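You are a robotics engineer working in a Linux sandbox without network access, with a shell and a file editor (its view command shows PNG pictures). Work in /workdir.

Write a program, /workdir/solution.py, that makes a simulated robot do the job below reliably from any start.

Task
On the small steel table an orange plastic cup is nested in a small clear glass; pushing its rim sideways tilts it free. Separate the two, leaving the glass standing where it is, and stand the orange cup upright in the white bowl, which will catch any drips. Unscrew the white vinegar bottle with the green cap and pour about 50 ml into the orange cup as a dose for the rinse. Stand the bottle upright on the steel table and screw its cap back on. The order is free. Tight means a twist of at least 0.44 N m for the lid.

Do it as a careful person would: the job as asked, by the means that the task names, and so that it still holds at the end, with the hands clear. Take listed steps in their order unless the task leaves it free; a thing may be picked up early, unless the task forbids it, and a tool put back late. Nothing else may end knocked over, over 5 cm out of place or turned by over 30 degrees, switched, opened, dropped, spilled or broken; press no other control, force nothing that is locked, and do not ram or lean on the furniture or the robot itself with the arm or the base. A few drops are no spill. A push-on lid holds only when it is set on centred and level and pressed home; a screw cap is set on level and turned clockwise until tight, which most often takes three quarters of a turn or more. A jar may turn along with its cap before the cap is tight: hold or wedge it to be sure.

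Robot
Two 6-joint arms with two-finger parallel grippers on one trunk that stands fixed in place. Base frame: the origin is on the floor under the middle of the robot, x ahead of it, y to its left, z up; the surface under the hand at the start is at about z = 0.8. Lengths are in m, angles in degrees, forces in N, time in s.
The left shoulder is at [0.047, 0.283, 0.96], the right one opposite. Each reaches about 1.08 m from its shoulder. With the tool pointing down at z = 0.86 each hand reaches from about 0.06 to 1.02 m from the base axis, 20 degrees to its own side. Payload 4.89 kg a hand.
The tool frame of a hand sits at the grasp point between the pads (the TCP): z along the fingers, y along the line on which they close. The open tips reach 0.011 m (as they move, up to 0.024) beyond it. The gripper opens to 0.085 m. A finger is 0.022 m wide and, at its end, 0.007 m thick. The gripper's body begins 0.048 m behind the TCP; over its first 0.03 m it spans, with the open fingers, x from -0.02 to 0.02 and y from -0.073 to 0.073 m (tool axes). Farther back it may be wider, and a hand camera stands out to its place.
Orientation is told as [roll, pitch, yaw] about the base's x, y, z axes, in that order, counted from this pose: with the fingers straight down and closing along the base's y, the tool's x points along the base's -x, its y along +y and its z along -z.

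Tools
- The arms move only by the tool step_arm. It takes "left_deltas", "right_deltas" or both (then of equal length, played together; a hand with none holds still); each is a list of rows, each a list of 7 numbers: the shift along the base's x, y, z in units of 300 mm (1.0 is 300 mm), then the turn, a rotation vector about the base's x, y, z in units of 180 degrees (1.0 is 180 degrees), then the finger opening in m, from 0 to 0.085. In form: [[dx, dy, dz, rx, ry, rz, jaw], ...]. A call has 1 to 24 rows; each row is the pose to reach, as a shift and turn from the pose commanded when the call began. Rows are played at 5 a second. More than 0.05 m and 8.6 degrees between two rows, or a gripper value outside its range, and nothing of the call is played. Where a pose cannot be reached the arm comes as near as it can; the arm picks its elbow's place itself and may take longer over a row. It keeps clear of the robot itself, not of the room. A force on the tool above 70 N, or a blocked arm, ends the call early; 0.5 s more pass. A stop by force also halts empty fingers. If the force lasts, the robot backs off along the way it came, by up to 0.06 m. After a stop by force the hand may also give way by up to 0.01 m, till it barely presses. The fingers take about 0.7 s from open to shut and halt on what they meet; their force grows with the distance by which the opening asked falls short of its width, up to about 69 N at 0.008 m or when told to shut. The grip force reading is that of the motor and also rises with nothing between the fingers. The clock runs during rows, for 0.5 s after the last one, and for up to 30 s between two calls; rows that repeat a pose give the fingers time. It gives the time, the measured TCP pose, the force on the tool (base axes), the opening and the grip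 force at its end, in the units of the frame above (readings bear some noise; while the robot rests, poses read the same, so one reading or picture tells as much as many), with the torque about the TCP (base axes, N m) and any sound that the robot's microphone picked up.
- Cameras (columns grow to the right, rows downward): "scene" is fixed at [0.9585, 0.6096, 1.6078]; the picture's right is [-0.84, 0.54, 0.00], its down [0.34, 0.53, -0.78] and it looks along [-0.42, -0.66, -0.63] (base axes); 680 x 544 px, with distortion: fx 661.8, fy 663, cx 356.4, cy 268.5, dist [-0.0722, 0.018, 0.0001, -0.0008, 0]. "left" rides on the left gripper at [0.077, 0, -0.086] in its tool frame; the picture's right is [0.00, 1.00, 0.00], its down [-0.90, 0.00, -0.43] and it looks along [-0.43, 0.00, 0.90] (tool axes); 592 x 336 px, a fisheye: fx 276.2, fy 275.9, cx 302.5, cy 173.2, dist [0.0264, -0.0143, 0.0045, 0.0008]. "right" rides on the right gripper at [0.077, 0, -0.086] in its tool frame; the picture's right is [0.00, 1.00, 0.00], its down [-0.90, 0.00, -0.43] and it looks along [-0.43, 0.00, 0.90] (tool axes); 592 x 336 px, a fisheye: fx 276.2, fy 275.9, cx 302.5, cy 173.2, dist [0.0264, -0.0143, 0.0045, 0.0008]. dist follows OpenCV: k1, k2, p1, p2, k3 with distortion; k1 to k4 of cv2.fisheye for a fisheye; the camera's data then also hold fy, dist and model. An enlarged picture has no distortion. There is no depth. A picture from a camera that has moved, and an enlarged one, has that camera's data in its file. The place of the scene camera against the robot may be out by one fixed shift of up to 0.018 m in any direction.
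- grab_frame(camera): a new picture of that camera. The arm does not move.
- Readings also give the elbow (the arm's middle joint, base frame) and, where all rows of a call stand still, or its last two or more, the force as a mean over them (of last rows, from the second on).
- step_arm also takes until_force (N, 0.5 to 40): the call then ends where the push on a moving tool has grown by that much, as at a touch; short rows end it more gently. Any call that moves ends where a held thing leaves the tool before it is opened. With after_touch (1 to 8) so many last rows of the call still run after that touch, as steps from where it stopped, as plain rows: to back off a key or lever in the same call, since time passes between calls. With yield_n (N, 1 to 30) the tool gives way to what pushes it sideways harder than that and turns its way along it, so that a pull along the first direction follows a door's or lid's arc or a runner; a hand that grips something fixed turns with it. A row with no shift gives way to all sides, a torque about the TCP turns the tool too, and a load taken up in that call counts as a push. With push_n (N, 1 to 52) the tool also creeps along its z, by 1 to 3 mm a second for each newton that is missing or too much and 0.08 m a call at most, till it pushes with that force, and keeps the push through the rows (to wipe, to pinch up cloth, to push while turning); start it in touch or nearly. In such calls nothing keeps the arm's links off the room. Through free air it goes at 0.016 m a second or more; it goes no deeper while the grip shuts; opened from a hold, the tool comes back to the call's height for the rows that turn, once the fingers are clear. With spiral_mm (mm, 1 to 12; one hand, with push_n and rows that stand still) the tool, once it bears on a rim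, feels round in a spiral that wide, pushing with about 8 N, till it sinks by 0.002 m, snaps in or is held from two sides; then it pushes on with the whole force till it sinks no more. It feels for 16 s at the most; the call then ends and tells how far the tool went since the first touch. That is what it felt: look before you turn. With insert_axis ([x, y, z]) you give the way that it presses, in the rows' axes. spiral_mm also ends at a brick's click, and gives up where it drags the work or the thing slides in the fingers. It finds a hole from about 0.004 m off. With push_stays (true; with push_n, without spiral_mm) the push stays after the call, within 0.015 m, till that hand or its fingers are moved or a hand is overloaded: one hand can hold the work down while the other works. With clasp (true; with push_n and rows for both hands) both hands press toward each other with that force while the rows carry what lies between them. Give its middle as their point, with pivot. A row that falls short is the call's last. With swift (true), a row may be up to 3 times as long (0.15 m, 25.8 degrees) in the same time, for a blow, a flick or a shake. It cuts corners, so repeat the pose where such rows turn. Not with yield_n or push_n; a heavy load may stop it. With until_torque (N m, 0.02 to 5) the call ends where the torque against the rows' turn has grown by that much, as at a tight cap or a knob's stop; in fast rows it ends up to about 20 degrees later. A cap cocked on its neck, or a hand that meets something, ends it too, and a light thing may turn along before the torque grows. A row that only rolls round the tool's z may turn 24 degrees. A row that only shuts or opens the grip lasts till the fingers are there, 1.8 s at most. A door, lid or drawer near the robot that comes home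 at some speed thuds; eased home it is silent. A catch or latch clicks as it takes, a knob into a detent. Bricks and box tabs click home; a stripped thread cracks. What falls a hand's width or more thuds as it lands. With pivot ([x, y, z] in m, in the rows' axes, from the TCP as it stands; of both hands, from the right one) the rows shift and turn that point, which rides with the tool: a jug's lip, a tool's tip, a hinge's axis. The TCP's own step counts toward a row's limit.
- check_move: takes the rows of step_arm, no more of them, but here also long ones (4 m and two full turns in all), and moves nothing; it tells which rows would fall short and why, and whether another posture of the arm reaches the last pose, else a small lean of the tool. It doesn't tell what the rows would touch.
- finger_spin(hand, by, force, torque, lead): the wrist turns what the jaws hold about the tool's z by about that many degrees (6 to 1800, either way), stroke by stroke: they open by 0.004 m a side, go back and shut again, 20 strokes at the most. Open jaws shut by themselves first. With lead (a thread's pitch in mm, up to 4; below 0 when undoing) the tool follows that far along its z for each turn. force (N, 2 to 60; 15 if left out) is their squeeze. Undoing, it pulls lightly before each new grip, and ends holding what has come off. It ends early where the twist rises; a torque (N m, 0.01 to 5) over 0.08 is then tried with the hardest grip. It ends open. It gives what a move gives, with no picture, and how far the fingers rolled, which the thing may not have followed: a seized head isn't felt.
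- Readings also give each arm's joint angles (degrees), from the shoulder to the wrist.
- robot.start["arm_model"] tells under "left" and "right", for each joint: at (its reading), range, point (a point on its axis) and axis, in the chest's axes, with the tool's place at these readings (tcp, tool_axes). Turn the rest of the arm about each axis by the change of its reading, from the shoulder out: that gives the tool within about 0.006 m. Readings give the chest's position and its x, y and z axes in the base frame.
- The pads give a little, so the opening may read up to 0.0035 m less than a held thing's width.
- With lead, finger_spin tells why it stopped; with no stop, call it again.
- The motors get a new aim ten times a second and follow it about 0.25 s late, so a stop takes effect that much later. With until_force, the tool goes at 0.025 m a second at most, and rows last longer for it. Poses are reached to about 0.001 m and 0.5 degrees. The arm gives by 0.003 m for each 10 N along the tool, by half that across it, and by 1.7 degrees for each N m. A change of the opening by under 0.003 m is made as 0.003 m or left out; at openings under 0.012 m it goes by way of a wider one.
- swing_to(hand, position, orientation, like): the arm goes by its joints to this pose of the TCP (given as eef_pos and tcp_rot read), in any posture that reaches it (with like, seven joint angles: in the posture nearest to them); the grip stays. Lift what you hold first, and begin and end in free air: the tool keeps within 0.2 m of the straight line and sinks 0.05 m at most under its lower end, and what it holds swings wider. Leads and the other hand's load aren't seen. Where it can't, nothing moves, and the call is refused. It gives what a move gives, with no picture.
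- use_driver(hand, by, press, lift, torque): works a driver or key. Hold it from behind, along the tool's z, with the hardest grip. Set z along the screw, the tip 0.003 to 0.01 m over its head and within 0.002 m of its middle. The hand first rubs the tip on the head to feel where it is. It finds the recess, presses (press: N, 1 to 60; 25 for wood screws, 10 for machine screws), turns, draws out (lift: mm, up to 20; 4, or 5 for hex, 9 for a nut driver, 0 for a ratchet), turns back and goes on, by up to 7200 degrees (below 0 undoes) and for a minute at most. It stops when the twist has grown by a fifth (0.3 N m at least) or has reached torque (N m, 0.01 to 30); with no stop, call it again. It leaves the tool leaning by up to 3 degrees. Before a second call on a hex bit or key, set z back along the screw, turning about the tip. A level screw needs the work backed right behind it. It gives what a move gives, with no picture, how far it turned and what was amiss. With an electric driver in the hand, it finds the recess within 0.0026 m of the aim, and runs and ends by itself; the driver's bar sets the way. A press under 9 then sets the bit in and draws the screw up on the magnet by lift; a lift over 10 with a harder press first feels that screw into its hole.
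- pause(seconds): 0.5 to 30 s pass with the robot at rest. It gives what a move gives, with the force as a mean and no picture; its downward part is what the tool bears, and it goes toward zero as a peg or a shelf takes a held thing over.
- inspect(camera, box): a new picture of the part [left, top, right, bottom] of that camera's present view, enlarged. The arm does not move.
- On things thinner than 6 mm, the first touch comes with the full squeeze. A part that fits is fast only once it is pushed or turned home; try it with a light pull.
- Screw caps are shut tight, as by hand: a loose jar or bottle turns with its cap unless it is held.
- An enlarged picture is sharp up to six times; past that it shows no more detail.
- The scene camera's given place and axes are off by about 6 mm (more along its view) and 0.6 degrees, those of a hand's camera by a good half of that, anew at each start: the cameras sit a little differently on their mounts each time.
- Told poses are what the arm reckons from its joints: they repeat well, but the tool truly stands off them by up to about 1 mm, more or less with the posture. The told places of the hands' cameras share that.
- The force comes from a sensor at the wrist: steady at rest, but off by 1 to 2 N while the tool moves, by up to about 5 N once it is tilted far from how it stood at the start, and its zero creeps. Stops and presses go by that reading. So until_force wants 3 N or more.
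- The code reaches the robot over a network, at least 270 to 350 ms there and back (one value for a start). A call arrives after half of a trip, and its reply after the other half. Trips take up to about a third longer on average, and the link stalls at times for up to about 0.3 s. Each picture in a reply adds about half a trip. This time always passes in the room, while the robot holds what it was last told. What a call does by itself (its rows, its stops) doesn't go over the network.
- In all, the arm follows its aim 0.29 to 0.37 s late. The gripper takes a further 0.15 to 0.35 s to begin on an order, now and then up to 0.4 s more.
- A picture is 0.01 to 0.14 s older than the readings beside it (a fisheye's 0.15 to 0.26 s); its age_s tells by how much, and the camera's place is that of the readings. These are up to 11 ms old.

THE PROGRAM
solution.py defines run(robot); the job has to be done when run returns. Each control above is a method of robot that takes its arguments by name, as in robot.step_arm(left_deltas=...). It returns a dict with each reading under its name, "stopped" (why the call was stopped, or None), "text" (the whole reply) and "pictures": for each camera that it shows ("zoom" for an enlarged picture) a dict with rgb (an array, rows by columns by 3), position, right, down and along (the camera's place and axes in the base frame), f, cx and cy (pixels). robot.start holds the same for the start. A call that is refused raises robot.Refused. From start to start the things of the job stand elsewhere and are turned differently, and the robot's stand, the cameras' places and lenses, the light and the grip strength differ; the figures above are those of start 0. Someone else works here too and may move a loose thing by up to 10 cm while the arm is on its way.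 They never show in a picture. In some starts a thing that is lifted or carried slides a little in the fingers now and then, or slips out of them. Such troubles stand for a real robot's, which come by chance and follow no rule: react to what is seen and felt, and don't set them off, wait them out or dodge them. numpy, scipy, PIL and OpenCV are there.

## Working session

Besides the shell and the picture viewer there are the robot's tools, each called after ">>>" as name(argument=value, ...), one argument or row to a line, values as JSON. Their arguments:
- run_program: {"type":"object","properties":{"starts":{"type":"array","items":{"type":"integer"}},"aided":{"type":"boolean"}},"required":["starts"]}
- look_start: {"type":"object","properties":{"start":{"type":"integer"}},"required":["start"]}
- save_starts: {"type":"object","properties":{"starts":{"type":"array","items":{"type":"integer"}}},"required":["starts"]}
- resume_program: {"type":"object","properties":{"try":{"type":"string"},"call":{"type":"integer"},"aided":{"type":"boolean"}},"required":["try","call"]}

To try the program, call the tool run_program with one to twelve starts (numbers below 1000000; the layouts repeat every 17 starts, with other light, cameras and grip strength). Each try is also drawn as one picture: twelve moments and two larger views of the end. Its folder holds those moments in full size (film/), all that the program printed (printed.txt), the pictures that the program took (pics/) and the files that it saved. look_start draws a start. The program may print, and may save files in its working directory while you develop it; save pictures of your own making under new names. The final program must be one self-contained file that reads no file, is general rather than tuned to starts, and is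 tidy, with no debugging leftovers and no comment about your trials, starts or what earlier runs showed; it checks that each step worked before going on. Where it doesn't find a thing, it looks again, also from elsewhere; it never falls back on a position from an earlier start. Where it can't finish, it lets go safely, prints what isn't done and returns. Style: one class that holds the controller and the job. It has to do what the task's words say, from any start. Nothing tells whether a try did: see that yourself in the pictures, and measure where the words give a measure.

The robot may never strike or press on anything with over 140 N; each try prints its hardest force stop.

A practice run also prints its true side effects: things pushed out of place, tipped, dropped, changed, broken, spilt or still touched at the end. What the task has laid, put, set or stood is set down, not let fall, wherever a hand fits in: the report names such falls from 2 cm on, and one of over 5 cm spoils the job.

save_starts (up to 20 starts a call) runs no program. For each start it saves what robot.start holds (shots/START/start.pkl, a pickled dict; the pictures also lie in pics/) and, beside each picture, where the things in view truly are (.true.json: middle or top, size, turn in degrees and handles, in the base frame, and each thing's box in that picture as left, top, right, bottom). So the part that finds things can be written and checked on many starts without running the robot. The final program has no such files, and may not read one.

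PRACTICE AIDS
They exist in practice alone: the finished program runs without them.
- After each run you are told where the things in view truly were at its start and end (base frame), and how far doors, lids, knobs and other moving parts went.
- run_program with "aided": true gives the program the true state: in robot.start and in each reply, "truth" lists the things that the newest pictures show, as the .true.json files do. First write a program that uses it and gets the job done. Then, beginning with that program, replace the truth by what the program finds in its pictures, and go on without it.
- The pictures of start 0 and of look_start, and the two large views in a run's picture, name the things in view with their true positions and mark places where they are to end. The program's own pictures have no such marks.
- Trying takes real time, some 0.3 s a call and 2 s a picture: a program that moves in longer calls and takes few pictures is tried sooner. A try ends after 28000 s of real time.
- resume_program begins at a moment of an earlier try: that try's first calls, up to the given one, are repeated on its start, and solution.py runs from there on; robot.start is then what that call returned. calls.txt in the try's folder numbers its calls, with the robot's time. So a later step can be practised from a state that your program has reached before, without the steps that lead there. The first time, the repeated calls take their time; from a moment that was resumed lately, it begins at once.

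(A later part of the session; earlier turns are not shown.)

```bash
cd /workdir && cat dev/p4_job.py
```

```text
    # ------------------------------------------------------------ things in the hands

    def carry(self, hand, name, origin, axis):
        """Note that a hand holds a thing, whose reference point and axis are given in the tool frame."""
        self.holding[hand] = name
        self.held[name] = origin, axis
        self.load[hand] = stack_balls(origin, axis, dict(cup=CUP_BALLS, bottle=BOTTLE_BALLS, cap=CAP_BALLS)[name])

    def take(self, hand, name, place, axis=UP):
        p, rot = self.pose(hand)
        if name != 'bottle':
            self.bias.pop(name, None)
        self.carry(hand, name, (place - p) @ rot, axis @ rot)

    def grip(self, hand, name, opening):
        self.set_jaw(hand, opening)
        low, high = dict(cup=(0.045, 0.067), bottle=(0.058, 0.07), cap=(0.03, 0.04))[name]
        if not (self.holds(hand) and low < self.width(hand) < high):
            self.set_jaw(hand, min(opening + 0.03, OPEN))
            raise RuntimeError(f'the {name} is not between the fingers')

    def release(self, hand, opening=OPEN):
        self.held.pop(self.holding[hand], None)
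        self.holding[hand], self.load[hand] = None, ()
        self.set_jaw(hand, opening)

    def set_down(self, hand, opening):
        """Lower the held thing until it meets the table, and let go of it."""
        force, reach = (7, 0.055) if self.holding[hand] == 'bottle' else (4, 0.035)
        if not self.feel(hand, self.aim[hand][0] - reach * UP, force, speed=0.012):
            raise RuntimeError(f'the {self.holding[hand]} does not meet the table')
        self.release(hand, opening)

    def held_place(self, hand):
        """Where the reference point of the thing in a hand is."""
        p, rot = self.pose(hand)
        return p + rot @ self.held[self.holding[hand]][0]

    def placing(self, name, place, rot):
        """The tool pose, close to the axes rot, that has a held thing upright at a place."""
        origin, axis = self.held[name]
        rot = righted(rot, axis)
        return place - rot @ origin, rot

    def seen_in_hand(self, hand, name, mark):
        """Where a mark on a held thing is now, given where it was (both in the tool frame); None if it is not seen.

        The mark is the middle of the cup's rim, of the bottle's collar or of the cap.
        """
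        p, rot = self.pose(hand)
        centre, up = p + rot @ mark, rot @ self.held[name][1]
        if name == 'bottle':
            view = self.picture(hand, centre - 0.01 * up, 0.042)
            found = [collar_middle(view, outline) for outline in blobs(view, 'green', 1400, 3)]
        else:
            if name == 'cup':
                view = self.picture(hand, centre - 0.03 * up, 0.062)
                fits = [fit_outline(view, outline, CUP, centre, up) for outline in blobs(view, 'orange', 15000, 9)]
            else:
                view = self.picture(hand, centre, 0.036)
                middle, side = project(view, centre + np.outer([0, 0.012], rot[:, 1]))[:, 0]
                arcs = [outline[np.abs(outline[:, 0] - middle) < side - middle]
                        for outline in blobs(view, 'green', 15000, 9)]
                fits = [fit_outline(view, arc, CAP, centre, up) for arc in arcs if len(arc) > 100]
            found = [place for place, _, borne in fits
                     if borne > 0.45 or borne > 0.35 and np.linalg.norm(place - centre) < 0.009]
        found = [(place - p) @ rot for place in found]
        limits = (0.045, 0.008, 0.022) if name == 'bottle' else (0.018, 0.008, 0.02)
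        found = [seen for seen in found if (np.abs(seen - mark) < limits).all()]
        return min(found, key=lambda seen: np.linalg.norm(seen - mark), default=None)

    def slide(self, hand, name):
        """How far the mark on a held thing is from where it is believed to be; None if it is not seen.

        The first look after gripping only teaches how far the camera is out on it.
        """
        if not self.holds(hand):
            raise RuntimeError(f'the {name} has slipped out of the fingers')
        origin, axis = self.held[name]
        mark = origin + COLLAR_HEIGHT * (name == 'bottle') * axis
        seen = self.seen_in_hand(hand, name, mark + self.bias.get(name, 0.0))
        return None if seen is None else (seen - self.bias.setdefault(name, seen - mark) - mark) * (1, 0, 1)

    def check_hold(self, hand, name):
        """Make sure that the hand still holds the thing, and follow it if it has slid or, as the bottle may, turned."""
        slide = self.slide(hand, name)
        if slide is not None:
            origin, axis = self.held[name]
            if name == 'bottle':
                turned = unit(axis + 0.8 * (slide - (slide @ axis) * axis) / (COLLAR_HEIGHT - GRIP_HEIGHT))
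                origin, axis = origin + COLLAR_HEIGHT * (axis - turned), turned
            self.carry(hand, name, origin + slide, axis)
        return slide is not None

    def check_bottle(self):
        """Make sure that the bottle sits well enough in the fingers to pour from it.

        Close over the cup the collar takes on an orange glow, and its distance from the camera is told less well.
        """
        if self.tilt > DRY_TILT:
            slide = self.slide(HOLDER, 'bottle')
            astray = slide is not None and np.hypot(slide[0], slide[2] / 2.5) > 0.008
        else:
            seen = self.check_hold(HOLDER, 'bottle')
            foot, axis = self.held['bottle']
            astray = np.linalg.norm(foot + GRIP_HEIGHT * axis) > 0.015 if seen else 'bottle' in self.bias
        if astray:
            raise RuntimeError('the bottle has slid in the fingers')

    # ------------------------------------------------------------ the cup

    def plan_cup(self):
        """The hand that moves the cup, and its axes as it takes it."""
        options = []
        for hand, (dip, roll) in itertools.product(HANDS, [(90, 0), *itertools.product((80, 70, 60), (0, 180))]):
            rots = np.array([pointing(azimuth, dip, roll) for azimuth in range(0, 360, 15)])
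            (first, first_risk), (last, last_risk) = (self.cup_stations(hand, rots, name) for name in ('cup', 'bowl'))
            cost = (np.nan_to_num(np.abs(first[:, None] - last).sum(-1), nan=1e6) / 2 + 6 * (90 - dip)
                    + (first_risk + self.effort(hand, first) / 4)[:, None] + last_risk).min(1)
            options.append((cost.min(), hand, rots[cost.argmin()]))
        cost, *plan = min(options, key=lambda option: option[0])
        if cost >= 1e6:
            raise RuntimeError('neither hand reaches both the cup and the bowl')
        return plan

    def cup_stations(self, hand, rots, name):
        """Joint sets for holding the cup where a thing stands, with each of these tool axes, and their risk."""
        p = at_height(self.place[name], STOOD_RIM_Z) + np.outer([0, 0.045, 0.09], UP)
        q = arm_joints(hand, p, rots[:, None], 1)
        close = ('cup', 'glass', 'bowl') if 'bowl' in (name, self.under_cup()) else ('cup', 'glass')
        gap = self.gaps(hand, q, close, OPEN, (), self.parked_balls(OTHER[hand])).min(1)
        return q[:, 0], np.where(gap > 0.008, 6000 * np.maximum(0.035 - gap, 0), 1e6)

    def reach_cup(self):
        """Bring open fingers round the cup's rim, following the cup if it is moved meanwhile; gives the hand."""
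        for _ in range(4):
            hand, rot = self.plan_cup()
            self.calibrate(hand)
            self.park(OTHER[hand])
            self.jaw[hand] = OPEN
            self.travel(hand, (self.place['cup'] + 0.075 * UP, rot), wrist=1, rest=2)
            expected = self.place['cup']
            if self.spot(hand, 'cup', 0.02):
                self.line(hand, self.place['cup'] + 0.035 * UP, speed=0.08, rest=2)
                if (self.spot(hand, 'cup', 0.008) and not self.feel(hand, self.place['cup'] - 0.003 * UP, force=5)
                        and self.spot(hand, 'cup', 0.006)):
                    return hand
                self.line(hand, at_height(self.aim[hand][0], NESTED_RIM_Z + 0.075), speed=0.08)
            elif self.place['cup'] is expected:
                self.locate(hand, 'cup')
        raise RuntimeError('the fingers did not get round the cup')

    def lift_cup(self, hand, pose):
        """Lift the cup straight up from the pose in which the hand gripped it, until it clears the bowl."""
        p, rot = pose
        self.line(hand, p + 0.025 * UP, rot, speed=0.03, spin=6, rest=0)
        self.line(hand, at_height(p, STOOD_RIM_Z + 0.085), speed=0.06, rest=2)

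    def glass_stayed(self, lift):
        """Whether the scene camera shows the glass's rim on the table rather than higher up by lift."""
        view = self.picture('scene')
        grids = (level_grid(self.place['glass'], (0.055, 0.055), 0.001, GLASS_RIM[0] + rise) for rise in (0.0, lift))
        standing, lifted = (rim_scores(view, grid, GLASS_RIM[1], False)[43:-43, 43:-43].max() for grid in grids)
        return lifted < max(standing, 0.22)

    def free_cup(self, hand):
        """Push the rim of the gripped cup sideways, so that it tilts free of the glass, and lift it out."""
        p, rot = self.aim[hand]
        heel = self.place['glass'] - CUP_HEIGHT * UP + CUP[1][1] * rot[:, 1]
        for angle in (4.0, 7.0, 10.0):
            tilt = turn(np.cross(UP, rot[:, 1]), angle)
            self.line(hand, heel + tilt @ (p - heel), tilt @ rot, speed=0.01, spin=6)
            self.lift_cup(hand, (p, rot))
            if self.glass_stayed(self.aim[hand][0][2] - p[2]):
                return
            self.feel(hand, p, force=5)
        self.release(hand)
        self.place['cup'] = self.place['glass']
        raise RuntimeError('the glass comes up with the cup')

    def take_cup(self):
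        hand = self.reach_cup()
        self.grip(hand, 'cup', 0.057)
        nested = self.under_cup() == 'glass'
        rim = self.place.pop('cup')
        self.take(hand, 'cup', rim)
        self.check_hold(hand, 'cup')
        if nested:
            self.place['glass'] = rim
            self.free_cup(hand)
        else:
            self.lift_cup(hand, self.aim[hand])
        self.check_hold(hand, 'cup')

    def hold_over_bowl(self, hand):
        """Bring the cup to where the bowl is seen under it."""
        self.glance('bottle')
        for attempt in range(6):
            over = at_height(self.place['bowl'], STOOD_RIM_Z + 0.08)
            upright = righted(self.aim[hand][1], self.held['cup'][1])
            rots = np.array([turn(UP, angle) @ upright for angle in range(-165, 166, 15)])
            q, risk = self.cup_stations(hand, rots, 'bowl')
            rot = rots[np.argmin(self.effort(hand, q) + risk)]
            self.travel(hand, self.placing('cup', over, rot), level=True, speed=0.12, rest=2)
            if self.spot(hand, 'bowl', 0.015):
                return
            if apart(self.place['bowl'], over) < 0.001:
                aside = over + 0.05 * (1 + attempt) * UP - 0.05 * at_height(rot[:, 0], 0)
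                self.travel(hand, self.placing('cup', aside, rot), level=True, speed=0.12, rest=2)
                self.spot(hand, 'bowl', 0.015)
        raise RuntimeError('the bowl is not under the cup')

    def stand_cup(self):
        hand, = (hand for hand in HANDS if self.holding[hand] == 'cup')
        self.hold_over_bowl(hand)
        self.check_hold(hand, 'cup')
        rim, rot = at_height(self.place['bowl'], STOOD_RIM_Z), self.aim[hand][1]
        self.line(hand, *self.placing('cup', rim + 0.06 * UP, rot), speed=0.06, rest=0)
        self.feel(hand, self.placing('cup', rim - 0.008 * UP, rot)[0], force=4)
        self.check_hold(hand, 'cup')
        p = self.aim[hand][0]
        if self.held_place(hand)[2] > STOOD_RIM_Z + 0.008:
            self.line(hand, at_height(p, STOOD_RIM_Z + 0.085), speed=0.06)
            raise RuntimeError('the cup does not reach the floor of the bowl')
        self.release(hand)
        self.place['cup'] = rim
        self.line(hand, p + 0.075 * UP, speed=0.08, rest=2)
        if not self.spot(hand, 'cup', 0.02) or apart(self.place['cup'], self.place['bowl']) > 0.015:
            raise RuntimeError('the cup does not stand in the bowl')
        del self.place['bowl']
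        self.to_do.remove(STAND_CUP)

    # ------------------------------------------------------------ taking and opening the bottle

    def tippings(self, wrist, rot, foot):
        """Clear ways to tip the bottle over the cup, best first: (cost, azimuth, tool axes before, joints before).

        rot are any tool axes with the bottle vertical, and foot is the middle of its foot in the tool frame.
        """
        axis = rot.T @ UP
        scene = dict(jaw=0.064, load=stack_balls(foot, axis, BOTTLE_BALLS), other=self.parked_balls(HELPER))
        facing = np.degrees(np.arctan2(rot[1, 2], rot[0, 2]))
        sides = np.array([-110, -90, -70, -50, 50, 70, 90, 110])
        found = []
        for towards in range(0, 360, 15):
            uprights = np.array([turn(UP, towards + side - facing) @ rot for side in sides])
            p, rots = pour_poses(self.place['cup'], towards, uprights, foot + MOUTH_HEIGHT * axis, TILTS)
            room = self.path_gap(HOLDER, (p, rots), wrist, ignore=('bottle', 'cup', 'bowl', 'table'), **scene)
            for k in np.flatnonzero(room > 0.012):
                if self.path_gap(HOLDER, (p[k], rots[k]), wrist, ignore=('bottle',), **scene) > 0.005:
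                    q = arm_joints(HOLDER, p[k], rots[k], wrist)
                    cost = (4000 * max(0.045 - room[k], 0) + 1.5 * abs(abs(sides[k]) - 90)
                            + np.ptp(q[:, :5], axis=0).sum() / 4 + 2 * max(35 - np.abs(q[:, 4]).min(), 0))
                    found.append((cost, towards, uprights[k], q[0]))
        return sorted(found, key=lambda way: way[0])

    def cap_axes(self, hand, place, other):
        """Tool axes, pointing down, for work on the cap of a bottle at a place, and the hand's least clearance there.

        other are the balls of the other arm.
        """
        rots, _ = overhead((90,), range(0, 360, 20))
        p = at_height(place, CAP_Z + 0.012) + np.outer([0, 0.03, 0.06], UP)
        q = arm_joints(hand, p, rots[:, None], 1)
        roll = np.nan_to_num(np.abs(q[:, 0, 5]))
        return rots[roll.argmin()], self.gaps(hand, q[roll < 160], ('bottle',), 0.056, (), other).min()

    def plan_bottle(self, place):
        """The wrist's posture and the tool axes for taking a bottle at a place from the side, or None."""
        grip = at_height(place, TABLE_Z + GRIP_HEIGHT)
        scene = dict(ignore=('bottle',), other=self.parked_balls(HELPER))
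        options = []
        for wrist, dip in itertools.product((-1, 1), (5, 12)):
            rots = np.array([pointing(azimuth, dip) for azimuth in range(-180, 180, 10)])
            inwards = np.array([0.11, 0.07, 0.035, 0, 0, 0])[:, None] * rots[:, None, :, 2]
            p = grip - inwards + np.outer([0, 0, 0, 0, 0.05, 0.10], UP)
            q = arm_joints(HOLDER, p, rots[:, None], wrist)
< truncated lines 278-469 >
...and, 'cap', 0.031)
        self.take(hand, 'cap', self.place.pop('cap'))
        self.carry(hand, 'cap', self.held['cap'][0] * (1, 0, 1), self.held['cap'][1])
        self.cap = 'held'
        self.line(hand, self.aim[hand][0] + 0.02 * UP, speed=0.06, rest=2)
        self.check_hold(hand, 'cap')

    # ------------------------------------------------------------ pouring

    def ways_to_pour(self):
        hand = HOLDER
        foot, axis = self.held['bottle']
        ways = self.tippings(self.wrist(hand), righted(self.aim[hand][1], axis), foot)
        return sorted(ways, key=lambda way: way[0] + np.abs(way[3] - self.joints(hand)).sum() / 3)

    def watching_pose(self, towards, postures):
        """A pose of the helping hand that shows its camera the inside of the cup, clear of the pouring arm."""
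        hand = HELPER
        offset, axes = self.mount[hand]
        sight = axes @ np.array([0.0, -np.sin(0.30), np.cos(0.30)])
        in_tool = np.stack([np.cross(axes[:, 0], sight), axes[:, 0], sight], -1)
        choices = np.array(list(itertools.product(range(-120, 121, 20), range(0, 360, 30), (0.19, 0.23, 0.28))))
        looks = np.array([pointing(towards + side + 180, 60, roll) for side, roll, _ in choices])
        rot = looks @ in_tool.T
        p = self.place['cup'] - 0.012 * UP - choices[:, 2:] * looks[..., 2] - rot @ offset
        q = arm_joints(hand, p, rot, 1)
        middles, radii = self.balls(HOLDER, postures)
        gap = self.gaps(hand, q, other=(middles.reshape(-1, 3), np.tile(radii, len(postures))))
        over_cup = np.linalg.norm((p - self.place['cup'])[:, :2], axis=1) < 0.07
        cost = (self.effort(hand, q) / 4 + 5000 * np.maximum(0.04 - gap, 0) + 800 * choices[:, 2] + 100 * over_cup
                + np.abs(choices[:, 0]) / 3 + np.where(gap > 0.015, 0, 1e6))
        return (p[cost.argmin()], rot[cost.argmin()]) if cost.min() < 1e6 else None

    def tip_path(self, tilts):
        foot, axis = self.held['bottle']
        towards, upright = self.tipping
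        return pour_poses(self.place['cup'], towards, righted(upright, axis), foot + MOUTH_HEIGHT * axis, tilts)

    def tip(self, tilt, spin=18.0):
        p, rot = self.tip_path(np.linspace(self.tilt, tilt, int(abs(tilt - self.tilt) / 4) + 2)[1:])
        start = tuple(part[None] for part in self.aim[HOLDER])
        self.tilt, self.steepest = tilt, max(tilt, self.steepest)
        self.follow(HOLDER, joined(start, (p, rot)), speed=0.08, spin=spin, rest=0)

    def bring_bottle(self):
        """Lift the bottle, hold it upright beside the bowl, and put the other hand where it looks into the cup."""
        hand = HOLDER
        self.park(HELPER)
        self.check_hold(hand, 'bottle')
        for _ in range(4):
            self.glance('cup')
            ways = self.ways_to_pour()
            if self.tilt is None:
                self.tilt = 0.0
                self.line(hand, self.aim[hand][0] + 0.025 * UP, speed=0.04)
                self.check_bottle()
            for _, towards, upright, _ in ways[:25]:
                self.tipping = towards, upright
                p, rot = self.tip_path(TILTS)
                watch = self.watching_pose(towards, arm_joints(hand, p, rot, self.wrist(hand)))
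                path = watch and self.route(hand, self.aim[hand], (p[0], rot[0]), self.wrist(hand), True, 100)
                if path is not None:
                    break
            else:
                raise RuntimeError('there is no room to pour')
            self.follow(hand, path, speed=0.1, spin=25)
            self.check_bottle()
            self.travel(HELPER, watch, rest=2)
            view = self.picture(HELPER, self.place['cup'] - 0.012 * UP, 0.058)
            seen = self.sight(view, 'cup', 0.015)
            if seen is not None:
                self.place['cup'], self.cup_view = seen['place'], view
                return
            self.note([self.picture(HELPER)], ['cup'])
            self.park(HELPER)
        raise RuntimeError('the cup is not where it is looked for')

    def gauge(self):
        """Look how much is in the cup."""
        view = self.picture(HELPER, self.place['cup'] - 0.012 * UP, 0.058)
        if not stands_still(view, self.cup_view, self.place['cup']):
            raise RuntimeError('the cup has been moved')
        self.poured = liquid_in_cup(view, self.dry_wall, self.place['cup'])

    def let_run(self):
        """Tip the bottle until it runs, then on by ever smaller steps, until the dose is all but in the cup."""
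        self.gauge()
        had, stepped, flow = self.poured, self.now['time'], 0.0
        for count in range(200):
            missing, since = self.DOSE - self.poured, self.now['time'] - stepped
            if missing < self.RUN_ON * flow + 0.5:
                return
            step = np.interp(self.tilt, [55, 78], [3.0, 1.4])
            wanted = np.interp(missing, [8, 25], [0.8, 3.0])
            if self.poured == had == 0:
                change = step
                if count % 3 == 0:
                    self.check_bottle()
            elif since > 2.8 and flow < wanted:
                change = step * np.interp(missing, [5, 30], [0.15, 0.4])
            elif since > 0.5 and flow > 2 * wanted + 3:
                change = -0.5 * step
            else:
                change = 0.0
            if self.tilt + change > TILTS[-1]:
                raise RuntimeError('the bottle has run dry')
            then, had = self.now['time'], self.poured
            if change:
                self.tip(self.tilt + change)
                stepped = self.now['time']
            else:
                self.call('pause', seconds=0.5)
            self.gauge()
            flow = max(self.poured - had, 0.0) / (self.now['time'] - then)
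        raise RuntimeError('the vinegar does not run')

    def pour(self):
        self.bring_bottle()
        if self.dry_wall is None:
            self.dry_wall = wall_greyness(self.cup_view, self.place['cup'])
        self.tip(DRY_TILT)
        self.check_bottle()
        self.tip(max(self.steepest - 3.0, DRY_TILT + 6.0))
        while self.poured < self.DOSE - 3:
            self.let_run()
            running = self.tilt
            self.tip(running - 8, spin=30)
            self.call('pause', seconds=1.5)
            self.gauge()
            if self.poured < self.DOSE - 3:
                self.tip(running - 0.5, spin=6)
        self.to_do.remove(POUR)

    def return_bottle(self):
        """Right the bottle, stand it where it stood, let it settle, and grip it again."""
        hand = HOLDER
        if self.tilt > 0:
            self.tip(0.0)
        self.park(HELPER)
        self.check_hold(hand, 'bottle')
        stand = at_height(self.place['bottle'], TABLE_Z)
        self.travel(hand, self.placing('bottle', stand + 0.025 * UP, self.grip_axes), level=True, speed=0.1, spin=25)
        self.check_hold(hand, 'bottle')
        self.line(hand, *self.placing('bottle', stand + 0.025 * UP, self.grip_axes), speed=0.04, spin=10, rest=0)
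        self.set_down(hand, 0.068)
        self.tilt = None
        self.set_jaw(hand, 0.08)
        self.line(hand, stand + GRIP_HEIGHT * UP, self.grip_axes, speed=0.03, spin=10)
        self.grip_bottle()
        if (slide := self.slide(hand, 'bottle')) is not None:
            self.place['bottle'] = self.place['bottle'] + at_height(self.grip_axes @ slide, 0)
            self.take(hand, 'bottle', at_height(self.place['bottle'], TABLE_Z))

    # ------------------------------------------------------------ closing the bottle

    def line_up_cap(self):
        """Hold the cap level and centred over the bottle's mouth."""
        rot, _ = self.cap_axes(HELPER, self.place['bottle'], self.balls(HOLDER))
        self.travel(HELPER, self.placing('cap', at_height(self.place['bottle'], SEATED_CAP_Z + 0.055), rot),
                    ignore=('bottle',), rest=2)
        for _ in range(5):
            before, rot = self.aim[HELPER]
            self.check_hold(HELPER, 'cap')
            self.peek(HELPER, 'bottle')
            p, rot = self.placing('cap', at_height(self.place['bottle'], SEATED_CAP_Z + 0.035), rot)
            self.line(HELPER, p + before - self.pose(HELPER)[0], rot, speed=0.04, spin=10, rest=2)
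            if np.linalg.norm(self.aim[HELPER][0] - before) < 0.0008:
                return

    def cap_rise(self):
        """How far the held cap is over the height at which it sits on the neck."""
        return self.held_place(HELPER)[2] - SEATED_CAP_Z

    def seat_cap(self):
        """Lower the cap onto the neck, feeling round for it if it rests on the rim."""
        for spiral in (4, 7):
            self.line_up_cap()
            over = self.aim[HELPER][0]
            self.line(HELPER, over - 0.014 * UP, speed=0.04, rest=0)
            touched = self.feel(HELPER, over - 0.043 * UP, force=5, speed=0.008)
            if touched and self.cap_rise() > 0.006:
                self.play(HELPER, *(np.array([part] * 3) for part in self.aim[HELPER]), push_n=8, spiral_mm=spiral)
            if touched and abs(self.cap_rise()) < 0.006 and self.holds(HELPER):
                self.place['bottle'] = at_height(self.place['bottle'], CAP_Z)
                self.release(HELPER, 0.056)
                self.cap = 'on'
                return
            self.line(HELPER, over, speed=0.04)
        self.lay_cap()
        raise RuntimeError('the cap does not sit down on the neck')

    def tighten(self):
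        """Screw the cap tight, and make sure that it went down its thread."""
        p, rot = self.aim[HELPER]
        self.line(HELPER, at_height(self.place['bottle'], p[2]), righted(rot, -UP), speed=0.02, spin=10)
        self.feel(HELPER, at_height(self.place['bottle'], SEATED_CAP_Z + 0.011))
        rolled = 0.0
        for _ in range(3):
            reply = self.spin(720, 30, self.TIGHT)
            rolled += reply['fingers rolled']
            if 'torque asked' in reply['text']:
                break
        self.jaw[HELPER] = 0.056
        self.line(HELPER, at_height(self.place['bottle'], CAP_Z + 0.06), speed=0.05, rest=2)
        seen = self.peek(HELPER, 'bottle')
        if 'torque asked' not in reply['text'] or rolled < 150 or seen is not None and seen['free'][2] > CAP_Z + 0.004:
            self.cap = 'askew'
            raise RuntimeError('the cap has not gone down its thread')
        self.to_do.remove(CLOSE_BOTTLE)

    # ------------------------------------------------------------ the job

    def draw_back(self, hand):
        """Open an empty hand and take it away from whatever is close to it."""
        p, rot = self.aim[hand]
        if self.gaps(hand, self.joints(hand)[None], jaw=self.width(hand))[0] < 0.015:
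            self.set_jaw(hand, min(max(self.jaw[hand], self.width(hand) + 0.02), OPEN))
            self.line(hand, p + 0.07 * UP if rot[2, 2] < -0.5 else p - 0.11 * rot[:, 2], speed=0.06)

    def put_aside(self, hand):
        """Hold what is in a hand close over the nearest free part of the table."""
        name = self.holding[hand]
        places, _ = self.free_places(name, 0.06)
        height = dict(cup=CUP_HEIGHT, cap=LAID_CAP_Z - TABLE_Z, bottle=0.0)[name]
        p, rot = self.placing(name, places + (height + 0.025) * UP, self.aim[hand][1])
        gap = self.gaps(hand, arm_joints(hand, p[:, None] + np.outer([0, 0.06], UP), rot, self.wrist(hand)), (name,))
        nearest = min(p[gap.min(1) > 0.005], key=lambda place: apart(place, self.aim[hand][0]))
        self.travel(hand, (nearest, rot), level=True, ignore=(name,), speed=0.1)

    def part_with(self, hand, opening):
        """Note that the thing of a hand is now on the table under it."""
        name, under = self.holding[hand], self.held_place(hand)
        self.release(hand, opening)
        if name == 'bottle':
            self.place[name], self.tilt = at_height(under, self.place[name][2]), None
        elif name == 'cap':
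            self.place[name], self.cap = at_height(under, LAID_CAP_Z), 'loose'
        else:
            self.place[name] = at_height(under, CUP_RIM_Z['table'])

    def let_go(self, hand):
        """Set down what a hand still holds, and take the hand out of the way."""
        name = self.holding[hand]
        if name is not None:
            if name != 'bottle' or self.tilt is not None:
                self.attempt(self.put_aside, hand)
                self.feel(hand, at_height(self.aim[hand][0], TABLE_Z + 0.02), force=5)
            self.part_with(hand, self.width(hand) + 0.004)
        self.draw_back(hand)
        self.park(hand, self.wrist(hand))

    def recover(self):
        """After a step has gone wrong: right the bottle, see what the hands hold, and look where things are."""
        if self.tilt:
            self.tip(0.0)
        self.call('pause', seconds=1.5)
        for hand in (HELPER, HOLDER):
            if self.holding[hand] is not None and not self.holds(hand):
                self.part_with(hand, self.jaw[hand])
            if self.holding[hand] is None:
                self.draw_back(hand)
        self.glance('cup', 'bottle')

    def next_step(self):
        """The step that comes next, by the state that things are in; None when all is done."""
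        if not self.oriented:
            return self.get_bearings
        if STAND_CUP in self.to_do:
            return self.stand_cup if 'cup' in self.held else self.take_cup
        if CLOSE_BOTTLE not in self.to_do:
            return None
        if 'bottle' not in self.held:
            return self.take_bottle
        if self.tilt is not None:
            return self.return_bottle
        if POUR in self.to_do:
            return dict(on=self.unscrew, held=self.lay_cap, loose=self.pour)[self.cap]
        return dict(loose=self.fetch_cap, held=self.seat_cap, on=self.tighten, askew=self.unscrew)[self.cap]

    def attempt(self, step, *arguments):
        """Run a step; tells whether it worked, and prints why if it did not."""
        try:
            step(*arguments)
            return True
        except Exception as trouble:
            print(f"{step.__name__.replace('_', ' ')}: {trouble}")
            return False

    def work(self):
        """Do the steps, each up to four times. A bottle that has been opened is shut again even if the pour fails."""
        failures, given_up = Counter(), []
        while (step := self.next_step()) is not None:
            if self.attempt(step):
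                continue
            self.attempt(self.recover)
            failures[step.__name__] += 1
            if failures[step.__name__] >= 4:
                if POUR not in self.to_do or self.cap == 'on':
                    break
                self.to_do.remove(POUR)
                given_up.append(POUR)
        for hand in (HELPER, HOLDER):
            self.attempt(self.let_go, hand)
        print(f'The orange cup holds about {self.poured:.0f} ml.')
        for part in given_up + self.to_do:
            print('Not done:', part)


def run(robot):
    VinegarDose(robot).work()
```

```bash
cd /workdir && sed -n 25,205p dev/p3_ctl.py
```

```text
        self.table = None
        self.oriented = False
        self.place = {}
        self.glanced = {}                    # where the scene camera last showed each thing
        self.random = np.random.default_rng(0)
        self.holding = dict.fromkeys(HANDS)  # the name of the thing in each hand
        self.held = {}                       # for each of these: its reference point and axis, in the tool frame
        self.bias = {}                       # how far the hand's camera is out on each of these
        self.cap = 'on'                      # 'on' the bottle, on it 'askew', 'held', or 'loose' on the table
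        self.grip_axes = None                # the holding hand's axes while the bottle stands
        self.tilt = None                     # how far the lifted bottle is tipped; None while it stands
        self.steepest = 0.0                  # the farthest that it has been tipped
        self.tipping = None                  # the azimuth to which it is tipped, and the hand's axes before that
        self.cup_view = None                 # a picture of the cup from where the pour is watched
        self.dry_wall = None                 # how grey the empty cup's inner wall looks
        self.poured = 0.0
        self.to_do = [STAND_CUP, POUR, CLOSE_BOTTLE]

    # ------------------------------------------------------------ readings and motion

    def call(self, control, **arguments):
        reply = getattr(self.robot, control)(**arguments)
        if 'left_eef_pos' in reply:
            self.now = reply
        return reply

    def pose(self, hand):
        angles = Rotation.from_euler('xyz', self.now[hand + '_tcp_rot'], degrees=True)
        return np.array(self.now[hand + '_eef_pos'], float), angles.as_matrix() @ TOOL_DOWN

    def joints(self, hand):
        return np.delete(np.array(self.now[hand + '_joint angles'], float), 2)

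    def wrist(self, hand):
        return 1 if self.joints(hand)[4] > 0 else -1

    def width(self, hand):
        return self.now[hand + '_width']

    def rows(self, hand, p, rot):
        shifts = (p - self.aim[hand][0]) / 0.3
        turns = Rotation.from_matrix(rot @ self.aim[hand][1].T).as_rotvec() / np.pi
        return [[*map(float, shift), *map(float, spin), float(self.jaw[hand])] for shift, spin in zip(shifts, turns)]

    def play(self, hand, p, rot, **stops):
        """Play one pose a row. Tells why the arm stopped early, which is an error unless a stop was asked for."""
        for first in range(0, len(p), 20):
            part = p[first:first + 20], rot[first:first + 20]
            stopped = self.call('step_arm', **{hand + '_deltas': self.rows(hand, *part)}, **stops)['stopped']
            self.aim[hand] = self.pose(hand) if stopped or 'push_n' in stops else (part[0][-1], part[1][-1])
            if stopped and stops:
                return stopped
            if stopped:
                raise RuntimeError(f'the {hand} arm was stopped: {stopped}')
            if np.linalg.norm(self.pose(hand)[0] - self.aim[hand][0]) > 0.015:
                self.call('pause', seconds=0.5)
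                if np.linalg.norm(self.pose(hand)[0] - self.aim[hand][0]) > 0.015:
                    self.aim[hand] = self.pose(hand)
                    raise RuntimeError(f'the {hand} arm fell short of its path')
        return None

    def follow(self, hand, path, speed=0.2, spin=36.0, rest=1, **stops):
        """Follow a path, speeding up and slowing down smoothly; speed is in m/s and spin in degrees/s."""
        p, rot = path
        turns = Rotation.from_matrix(rot[1:] @ np.swapaxes(rot[:-1], 1, 2)).as_rotvec()
        lengths = 5 * np.maximum(np.linalg.norm(np.diff(p, axis=0), axis=1) / speed,
                                 np.degrees(np.linalg.norm(turns, axis=1)) / spin) + 1e-6
        count = int(np.ceil(lengths.sum() + (1.3 if lengths.sum() > 1 else 0)))
        pace = np.minimum(1, np.minimum(np.arange(count) + 1, count - np.arange(count)) / 2.2)
        where = np.interp(np.cumsum(pace) / pace.sum() * lengths.sum(), np.append(0, np.cumsum(lengths)), range(len(p)))
        where = np.append(where, [where[-1]] * rest)
        index = np.minimum(where.astype(int), len(p) - 2)
        part = (where - index)[:, None]
        return self.play(hand, p[index] + part * (p[index + 1] - p[index]),
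                         Rotation.from_rotvec(part * turns[index]).as_matrix() @ rot[index], **stops)

    def line(self, hand, p, rot=None, **how):
        return self.follow(hand, between(self.aim[hand], (p, self.aim[hand][1] if rot is None else rot)), **how)

    def feel(self, hand, p, force=6.0, speed=0.02):
        """Go straight to p unless the hand meets something on the way; tells whether it did."""
        return self.line(hand, p, speed=speed, rest=0, until_force=force) is not None

    def set_jaw(self, hand, opening):
        self.jaw[hand] = opening
        self.play(hand, *(np.array([part] * 2) for part in self.aim[hand]))

    def holds(self, hand):
        """Whether something keeps the fingers from the opening asked."""
        return self.width(hand) > self.jaw[hand] + 0.0015

    # ------------------------------------------------------------ planning

    def things(self, ignore=()):
        shapes = dict(bottle=(0.035, TABLE_Z + 0.14), neck=(0.022, TABLE_Z + 0.213), cup=(0.034, NESTED_RIM_Z),
                      glass=(0.038, TABLE_Z + 0.052), bowl=(0.066, BOWL_RIM[0]), mug=(0.042, MUG_RIM[0]),
                      handle=(0.072, TABLE_Z + 0.066), cap=(0.022, TABLE_Z + 0.036))
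        part_of = dict(neck='bottle', handle='mug', bowl='bowl' if 'bowl' in self.place else 'cup')
        absent = {*ignore} if self.tilt is None else {*ignore, 'bottle'}
        return [post(self.place[part_of.get(name, name)], *shape) for name, shape in shapes.items()
                if part_of.get(name, name) in self.place and not {name, part_of.get(name)} & absent]

    def obstacles(self, ignore=()):
        return furniture(self.table) + self.things(ignore) + ([] if 'table' in ignore else [table_top(self.table)])

    def balls(self, hand, q=None):
        opening = self.width(hand) if len(self.load[hand]) else self.jaw[hand]
        return padded(*robot_balls(hand, self.joints(hand) if q is None else q, opening, self.load[hand]))

    def gaps(self, hand, q, ignore=(), jaw=None, load=None, other=None):
        """Clearance of joint sets from all that is not to be ignored; by default as the hands are now."""
        if other is None and 'other arm' not in ignore:
            other = self.balls(OTHER[hand])
        if jaw is None:
            jaw = self.width(hand) if len(self.load[hand]) else self.jaw[hand]
        return clearance(hand, q, jaw, self.obstacles(ignore), self.load[hand] if load is None else load, other)

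    def path_gap(self, hand, path, wrist, **scene):
        """Least clearance along paths (the last but one axis of their positions); -1 if a joint would jump."""
        q = arm_joints(hand, *path, wrist)
        smooth = (np.abs(np.diff(q, axis=-2)) < 45).all((-1, -2))
        return np.where(smooth, self.gaps(hand, np.where(smooth[..., None, None], q, np.nan), **scene).min(-1), -1)

    def route(self, hand, start, goal, wrist, level=False, tries=500, **scene):
        """A clear path between two poses, or None. With level, the tool only turns about the vertical.

        Where no path straight across at some height is clear, trees of random legs grow from both ends until they meet.
        """
        first, last = (arm_joints(hand, *end, wrist) for end in (start, goal))
        slack = np.nan_to_num(1.5 * np.abs(out_of_range(first)))

        def room(q):
            """Clearance of joint sets; a joint that starts outside its working range may stay that far out."""
            return self.gaps(hand, q - np.clip(out_of_range(q), -slack, slack), **scene)

        ends = np.maximum(room(np.array([first, last])), -0.02)
        if ends[1] < 0:
            return None

        def leg(a, b):
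            qa, qb = arm_joints(hand, *a, wrist), arm_joints(hand, *b, wrist)
            if level or not np.isfinite(qa + qb).all():
                roll = arm_joints(hand, *between(a, b), wrist)[:, 5]
                return between(a, b, long_way=(np.abs(np.diff(roll)) > 180).any())
            count = int(max(np.abs(qb - qa)[:3].max() / 1.5, np.abs(qb - qa).max() / 4)) + 2
            return arm_chain(hand, np.linspace(qa, qb, count))[:2]

        def margin(p, end, gap):
            """The margin is smaller only close to an end that has less room itself, and most so straight over it."""
            far, aside = np.linalg.norm(p - end, axis=1), np.linalg.norm((p - end)[:, :2], axis=1)
            least = np.minimum(gap - 0.003 + aside / 2, 0.01)
            return np.clip(gap - 0.003 + 0.15 * np.maximum(far - 0.05, 0), least, 0.025)

        def clear(path):
            q = arm_joints(hand, *path, wrist)
            need = np.minimum(margin(path[0], start[0], ends[0]), margin(path[0], goal[0], ends[1]))
            return (np.abs(np.diff(q, axis=0)) < 45).all() and (room(q) >= need).all()

        low, high = sorted((start[0][2], goal[0][2]))
        for z in (low, high, high + 0.03, high + 0.07, high + 0.12, high + 0.18):
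            a, b = ((at_height(p, max(p[2], z)), rot) for p, rot in (start, goal))
            if clear(path := joined(between(start, a), leg(a, b), between(b, goal))):
                return path
        trees = [[start]], [[goal]]
        for k in range(tries):
            near, far = trees[k % 2], trees[1 - k % 2]
            chain = near[int(len(near) * self.random.random() ** 2)]
            towards = self.random.uniform(0, 0.5) * (far[0][0][0] - chain[-1][0])
            spin = Rotation.from_rotvec(self.random.normal(0, 0.3, 3) * (UP if level else 1)).as_matrix()
            via = chain[-1][0] + towards + self.random.normal(0, 0.06, 3), spin @ chain[-1][1]
            if not clear(leg(chain[-1], via)):
                continue
            near.append(chain + [via])
            for other in far[:1] + sorted(far[1:], key=lambda other: np.linalg.norm(other[-1][0] - via[0]))[:2]:
                if clear(leg(via, other[-1])):
                    poses = (near[-1] + other[::-1])[::-1 if k % 2 else 1]
                    return joined(*(leg(a, b) for a, b in zip(poses, poses[1:])))
        return None

    def travel(self, hand, goal, wrist=None, level=False, ignore=(), **how):
        """Go to a pose by a clear path."""
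```

```bash
cd /workdir && sed -n 275,472p dev/p4_job.py
```

```text
            inwards = np.array([0.11, 0.07, 0.035, 0, 0, 0])[:, None] * rots[:, None, :, 2]
            p = grip - inwards + np.outer([0, 0, 0, 0, 0.05, 0.10], UP)
            q = arm_joints(HOLDER, p, rots[:, None], wrist)
            room = self.path_gap(HOLDER, (p, rots[:, None]), wrist, jaw=OPEN, load=(), **scene)
            usable = [k for k in np.flatnonzero(room > 0.01)
                      if self.cap_axes(HELPER, place, padded(*robot_balls(HOLDER, q[k, 3], 0.064)))[1] > 0.012]
            ways = self.tippings(wrist, rots[0], -GRIP_HEIGHT * UP @ rots[0]) if usable else []
            for k in usable if ways else ():
                costs = [way[0] + np.abs(way[3] - q[k, -1]).sum() / 3 for way in ways]
                cost = min(costs) + 5000 * max(0.04 - room[k], 0) + 2 * max(35 - np.abs(q[k, :, 4]).min(), 0) + 5 * dip
                options.append((cost, wrist, rots[k], q[k, 3], ways[np.argmin(costs)][3]))
        for _, wrist, rot, holding, before in sorted(options, key=lambda option: option[0])[:8]:
            load = stack_balls(-GRIP_HEIGHT * UP @ rot, UP @ rot, BOTTLE_BALLS)
            _, cost = self.cap_stations(self.cap_places(place), padded(*robot_balls(HOLDER, holding, 0.064, load)))
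            ends = (grip + 0.03 * UP, rot), arm_chain(HOLDER, before)[:2]
            if (cost < 150).sum() > 3 and self.route(HOLDER, *ends, wrist, True, 60, jaw=0.064, load=load, **scene):
                return wrist, rot
        return None

    def free_places(self, name, room, step=0.05):
        """Places away from the table's edges where all things but one leave so much room, and the room at each."""
        places = level_grid(self.table, TABLE_HALF - 0.07, step, TABLE_Z).reshape(-1, 3)
        left = np.min([distance_to(thing, places) for thing in self.things((name,))], axis=0)
        return places[left > room], left[left > room]

    def better_place(self):
        """A free place, not far from the bottle, where the two hands can work on it."""
        places, room = self.free_places('bottle', 0.06)
        away = np.linalg.norm((places - self.place['bottle'])[:, :2], axis=1)
        cost = away + np.linalg.norm(places - self.table, axis=1) + 2 * np.maximum(0.1 - room, 0)
        for k in [k for k in np.argsort(cost) if away[k] > 0.05][:12]:
            if self.plan_bottle(places[k]) is not None:
                return places[k]
        raise RuntimeError('there is no place where the two hands can work on the bottle')

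    def move_bottle(self):
        """Carry the shut bottle by its cap, close over the table, to a better place."""
        if self.cap != 'on':
            raise RuntimeError('the open bottle stands where the hands cannot work on it')
        goal = self.better_place()
        hand = max(HANDS, key=lambda hand: min(0.04, *(self.cap_axes(hand, place, self.parked_balls(OTHER[hand]))[1]
                                                       for place in (self.place['bottle'], goal))))
        self.calibrate(hand)
        self.park(OTHER[hand])
        self.over_cap(hand)
        self.onto_cap(hand)
        self.grip(hand, 'cap', 0.026)
        self.take(hand, 'bottle', at_height(self.place['bottle'], TABLE_Z))
        self.line(hand, self.aim[hand][0] + 0.02 * UP, speed=0.04)
        try:
            self.travel(hand, self.placing('bottle', at_height(goal, TABLE_Z + 0.02), self.aim[hand][1]), level=True,
                        ignore=('bottle',), speed=0.08)
        finally:
            self.place['bottle'] = at_height(self.aim[hand][0], CAP_Z)
            self.set_down(hand, 0.056)
        self.line(hand, self.place['bottle'] + 0.07 * UP, speed=0.08, rest=2)
        if not self.spot(hand, 'bottle', 0.02):
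            raise RuntimeError('the bottle does not stand where it was put')

    def take_bottle(self):
        """Grip the standing bottle from the side, with the other hand looking on from above."""
        for _ in range(4):
            self.glance('bottle', 'cup')
            plan = self.plan_bottle(self.place['bottle'])
            if plan is None:
                self.move_bottle()
                continue
            wrist, rot = plan
            self.calibrate(HELPER)
            self.park(HELPER)
            grip = at_height(self.place['bottle'], TABLE_Z + GRIP_HEIGHT)
            self.jaw[HOLDER] = OPEN
            self.travel(HOLDER, (grip - 0.11 * rot[:, 2], rot), wrist=wrist)
            above, _ = self.cap_axes(HELPER, grip, self.balls(HOLDER))
            self.travel(HELPER, (at_height(grip, CAP_Z + 0.07), above), wrist=1, rest=2)
            if not self.spot(HELPER, 'bottle', 0.012):
                continue
            grip = at_height(self.place['bottle'], TABLE_Z + GRIP_HEIGHT)
            self.line(HOLDER, grip - 0.055 * rot[:, 2], speed=0.08)
            if (self.spot(HELPER, 'bottle', 0.003) and not self.feel(HOLDER, grip, force=6)
                    and self.spot(HELPER, 'bottle', 0.004)):
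                self.grip_bottle()
                return
            self.line(HOLDER, grip - 0.11 * rot[:, 2], speed=0.08)
        raise RuntimeError('the fingers did not get round the bottle')

    def grip_bottle(self):
        self.set_jaw(HOLDER, 0.072)
        self.grip(HOLDER, 'bottle', 0.054)
        self.take(HOLDER, 'bottle', at_height(self.place['bottle'], TABLE_Z))
        self.grip_axes = self.aim[HOLDER][1]

    def spin(self, by, force, torque):
        """Turn the cap with the helping hand, following its thread; gives the reply."""
        reply = self.call('finger_spin', hand=HELPER, by=by, force=force, torque=torque, lead=3 * np.sign(by))
        self.aim[HELPER] = self.pose(HELPER)
        return reply

    def over_cap(self, hand):
        """Bring a hand, pointing down, over the cap on the bottle."""
        rot, _ = self.cap_axes(hand, self.place['bottle'], self.balls(OTHER[hand]))
        self.jaw[hand] = 0.056
        self.travel(hand, (at_height(self.place['bottle'], CAP_Z + 0.06), rot), wrist=1, rest=2)
        if not self.spot(hand, 'bottle', 0.015):
            raise RuntimeError('the cap is not seen under the hand')
        self.line(hand, at_height(self.place['bottle'], CAP_Z + 0.045), speed=0.06, rest=0)

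    def onto_cap(self, hand):
        """Lower the open fingers round the cap on the bottle."""
        if self.feel(hand, at_height(self.place['bottle'], CAP_Z + 0.012), force=6):
            raise RuntimeError('the fingers met the cap on their way down')

    def unscrew(self):
        self.over_cap(HELPER)
        self.take(HOLDER, 'bottle', at_height(self.place['bottle'], TABLE_Z))
        self.onto_cap(HELPER)
        for force, torque in ((30, 1.5), (45, 2.0), (60, 3.0)):
            if 'come off' in self.spin(-720, force, torque)['text']:
                break
        else:
            raise RuntimeError('the cap does not come off')
        self.jaw[HELPER] = self.width(HELPER) - 0.004
        self.cap = 'held'
        self.take(HELPER, 'cap', self.pose(HELPER)[0] - 0.012 * UP)
        self.place['bottle'] = at_height(self.place['bottle'], TABLE_Z + COLLAR_HEIGHT)
        if self.feel(HELPER, self.aim[HELPER][0] + 0.035 * UP, force=8):
            raise RuntimeError('the cap still hangs on the bottle')
        self.check_hold(HELPER, 'cap')

    def cap_stations(self, places, other):
        """The best axes of the helping hand for holding the cap at each of these places, and their cost."""
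        rots, _ = overhead((90,), range(0, 360, 30))
        q = arm_joints(HELPER, places[:, None, None] + np.outer([0.012, 0.07, 0.13], UP), rots[:, None], 1)
        gap = self.gaps(HELPER, q, ('table', 'cap'), 0.06, (), other).min(-1)
        effort = self.effort(HELPER, q[:, :, 0])
        cost = effort / 4 + np.where(gap > 0.008, 5000 * np.maximum(0.04 - gap, 0), 1e6)
        return rots[(cost + effort).argmin(1)], cost.min(1)

    def cap_places(self, bottle):
        """Free places where the cap of a bottle at a place might be put."""
        places = self.free_places('bottle', 0.04, 0.026)[0] + (LAID_CAP_Z - TABLE_Z) * UP
        return places[np.abs(np.linalg.norm((places - bottle)[:, :2], axis=1) - 0.19) < 0.09]

    def lay_cap(self):
        """Set the cap down on a free part of the table, out of the way of the pour."""
        hand = HELPER
        self.glance('cup')
        places = self.cap_places(self.place['bottle'])
        rots, cost = self.cap_stations(places, self.balls(HOLDER))
        cost += 500 * np.linalg.norm((places - self.place['bottle'])[:, :2], axis=1)
        cost += 1500 * np.maximum(0.1 - (TABLE_HALF - np.abs(places - self.table)[:, :2]).min(1), 0)
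        for _, towards, upright, _ in self.ways_to_pour()[:1]:
            self.tipping = towards, upright
            middles, radii = self.balls(HOLDER, arm_joints(HOLDER, *self.tip_path(TILTS), self.wrist(HOLDER)))
            room = (np.linalg.norm(places[:, None, None] - middles, axis=-1) - radii).min((1, 2))
            cost += 8000 * np.maximum(0.075 - room, 0)
        for k in [k for k in np.argsort(cost) if cost[k] < 1e6][:10]:
            place, rot = places[k], rots[k]
            path = self.route(hand, self.aim[hand], self.placing('cap', place + 0.035 * UP, rot), 1, True, 150)
            if path is not None:
                break
        else:
            raise RuntimeError('there is no free place for the cap')
        self.follow(hand, path, speed=0.12)
        self.check_hold(hand, 'cap')
        self.line(hand, *self.placing('cap', place + 0.012 * UP, rot), speed=0.04, rest=0)
        self.set_down(hand, 0.06)
        self.cap, self.place['cap'] = 'loose', place
        self.line(hand, at_height(self.aim[hand][0], LAID_CAP_Z + 0.07), speed=0.08, rest=2)
        if not self.spot(hand, 'cap', 0.02):
            raise RuntimeError('the cap does not lie where it was put')

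    def fetch_cap(self):
        """Take the cap from the table, centred and level in the fingers. If need be, the other arm makes way."""
        hand = HELPER
        for _ in range(4):
            expected = self.place['cap']
            (rot,), (cost,) = self.cap_stations(expected[None], self.balls(HOLDER))
            if cost >= 1e6:
                self.let_go(HOLDER)
                self.locate(hand, 'cap')
                continue
            self.jaw[hand] = 0.06
            self.travel(hand, (expected + 0.07 * UP, rot), wrist=1, rest=2)
            if self.spot(hand, 'cap', 0.02):
                self.line(hand, self.place['cap'] + 0.045 * UP, speed=0.06, rest=2)
                if (self.spot(hand, 'cap', 0.008) and not self.feel(hand, self.place['cap'] + 0.0125 * UP, force=5)
                        and self.spot(hand, 'cap', 0.004)):
                    break
                self.line(hand, at_height(self.aim[hand][0], LAID_CAP_Z + 0.07), speed=0.08)
            elif self.place['cap'] is expected:
                self.locate(hand, 'cap')
        else:
            raise RuntimeError('the fingers did not get round the cap')
        self.grip(hand, 'cap', 0.031)
        self.take(hand, 'cap', self.place.pop('cap'))
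        self.carry(hand, 'cap', self.held['cap'][0] * (1, 0, 1), self.held['cap'][1])
        self.cap = 'held'
```

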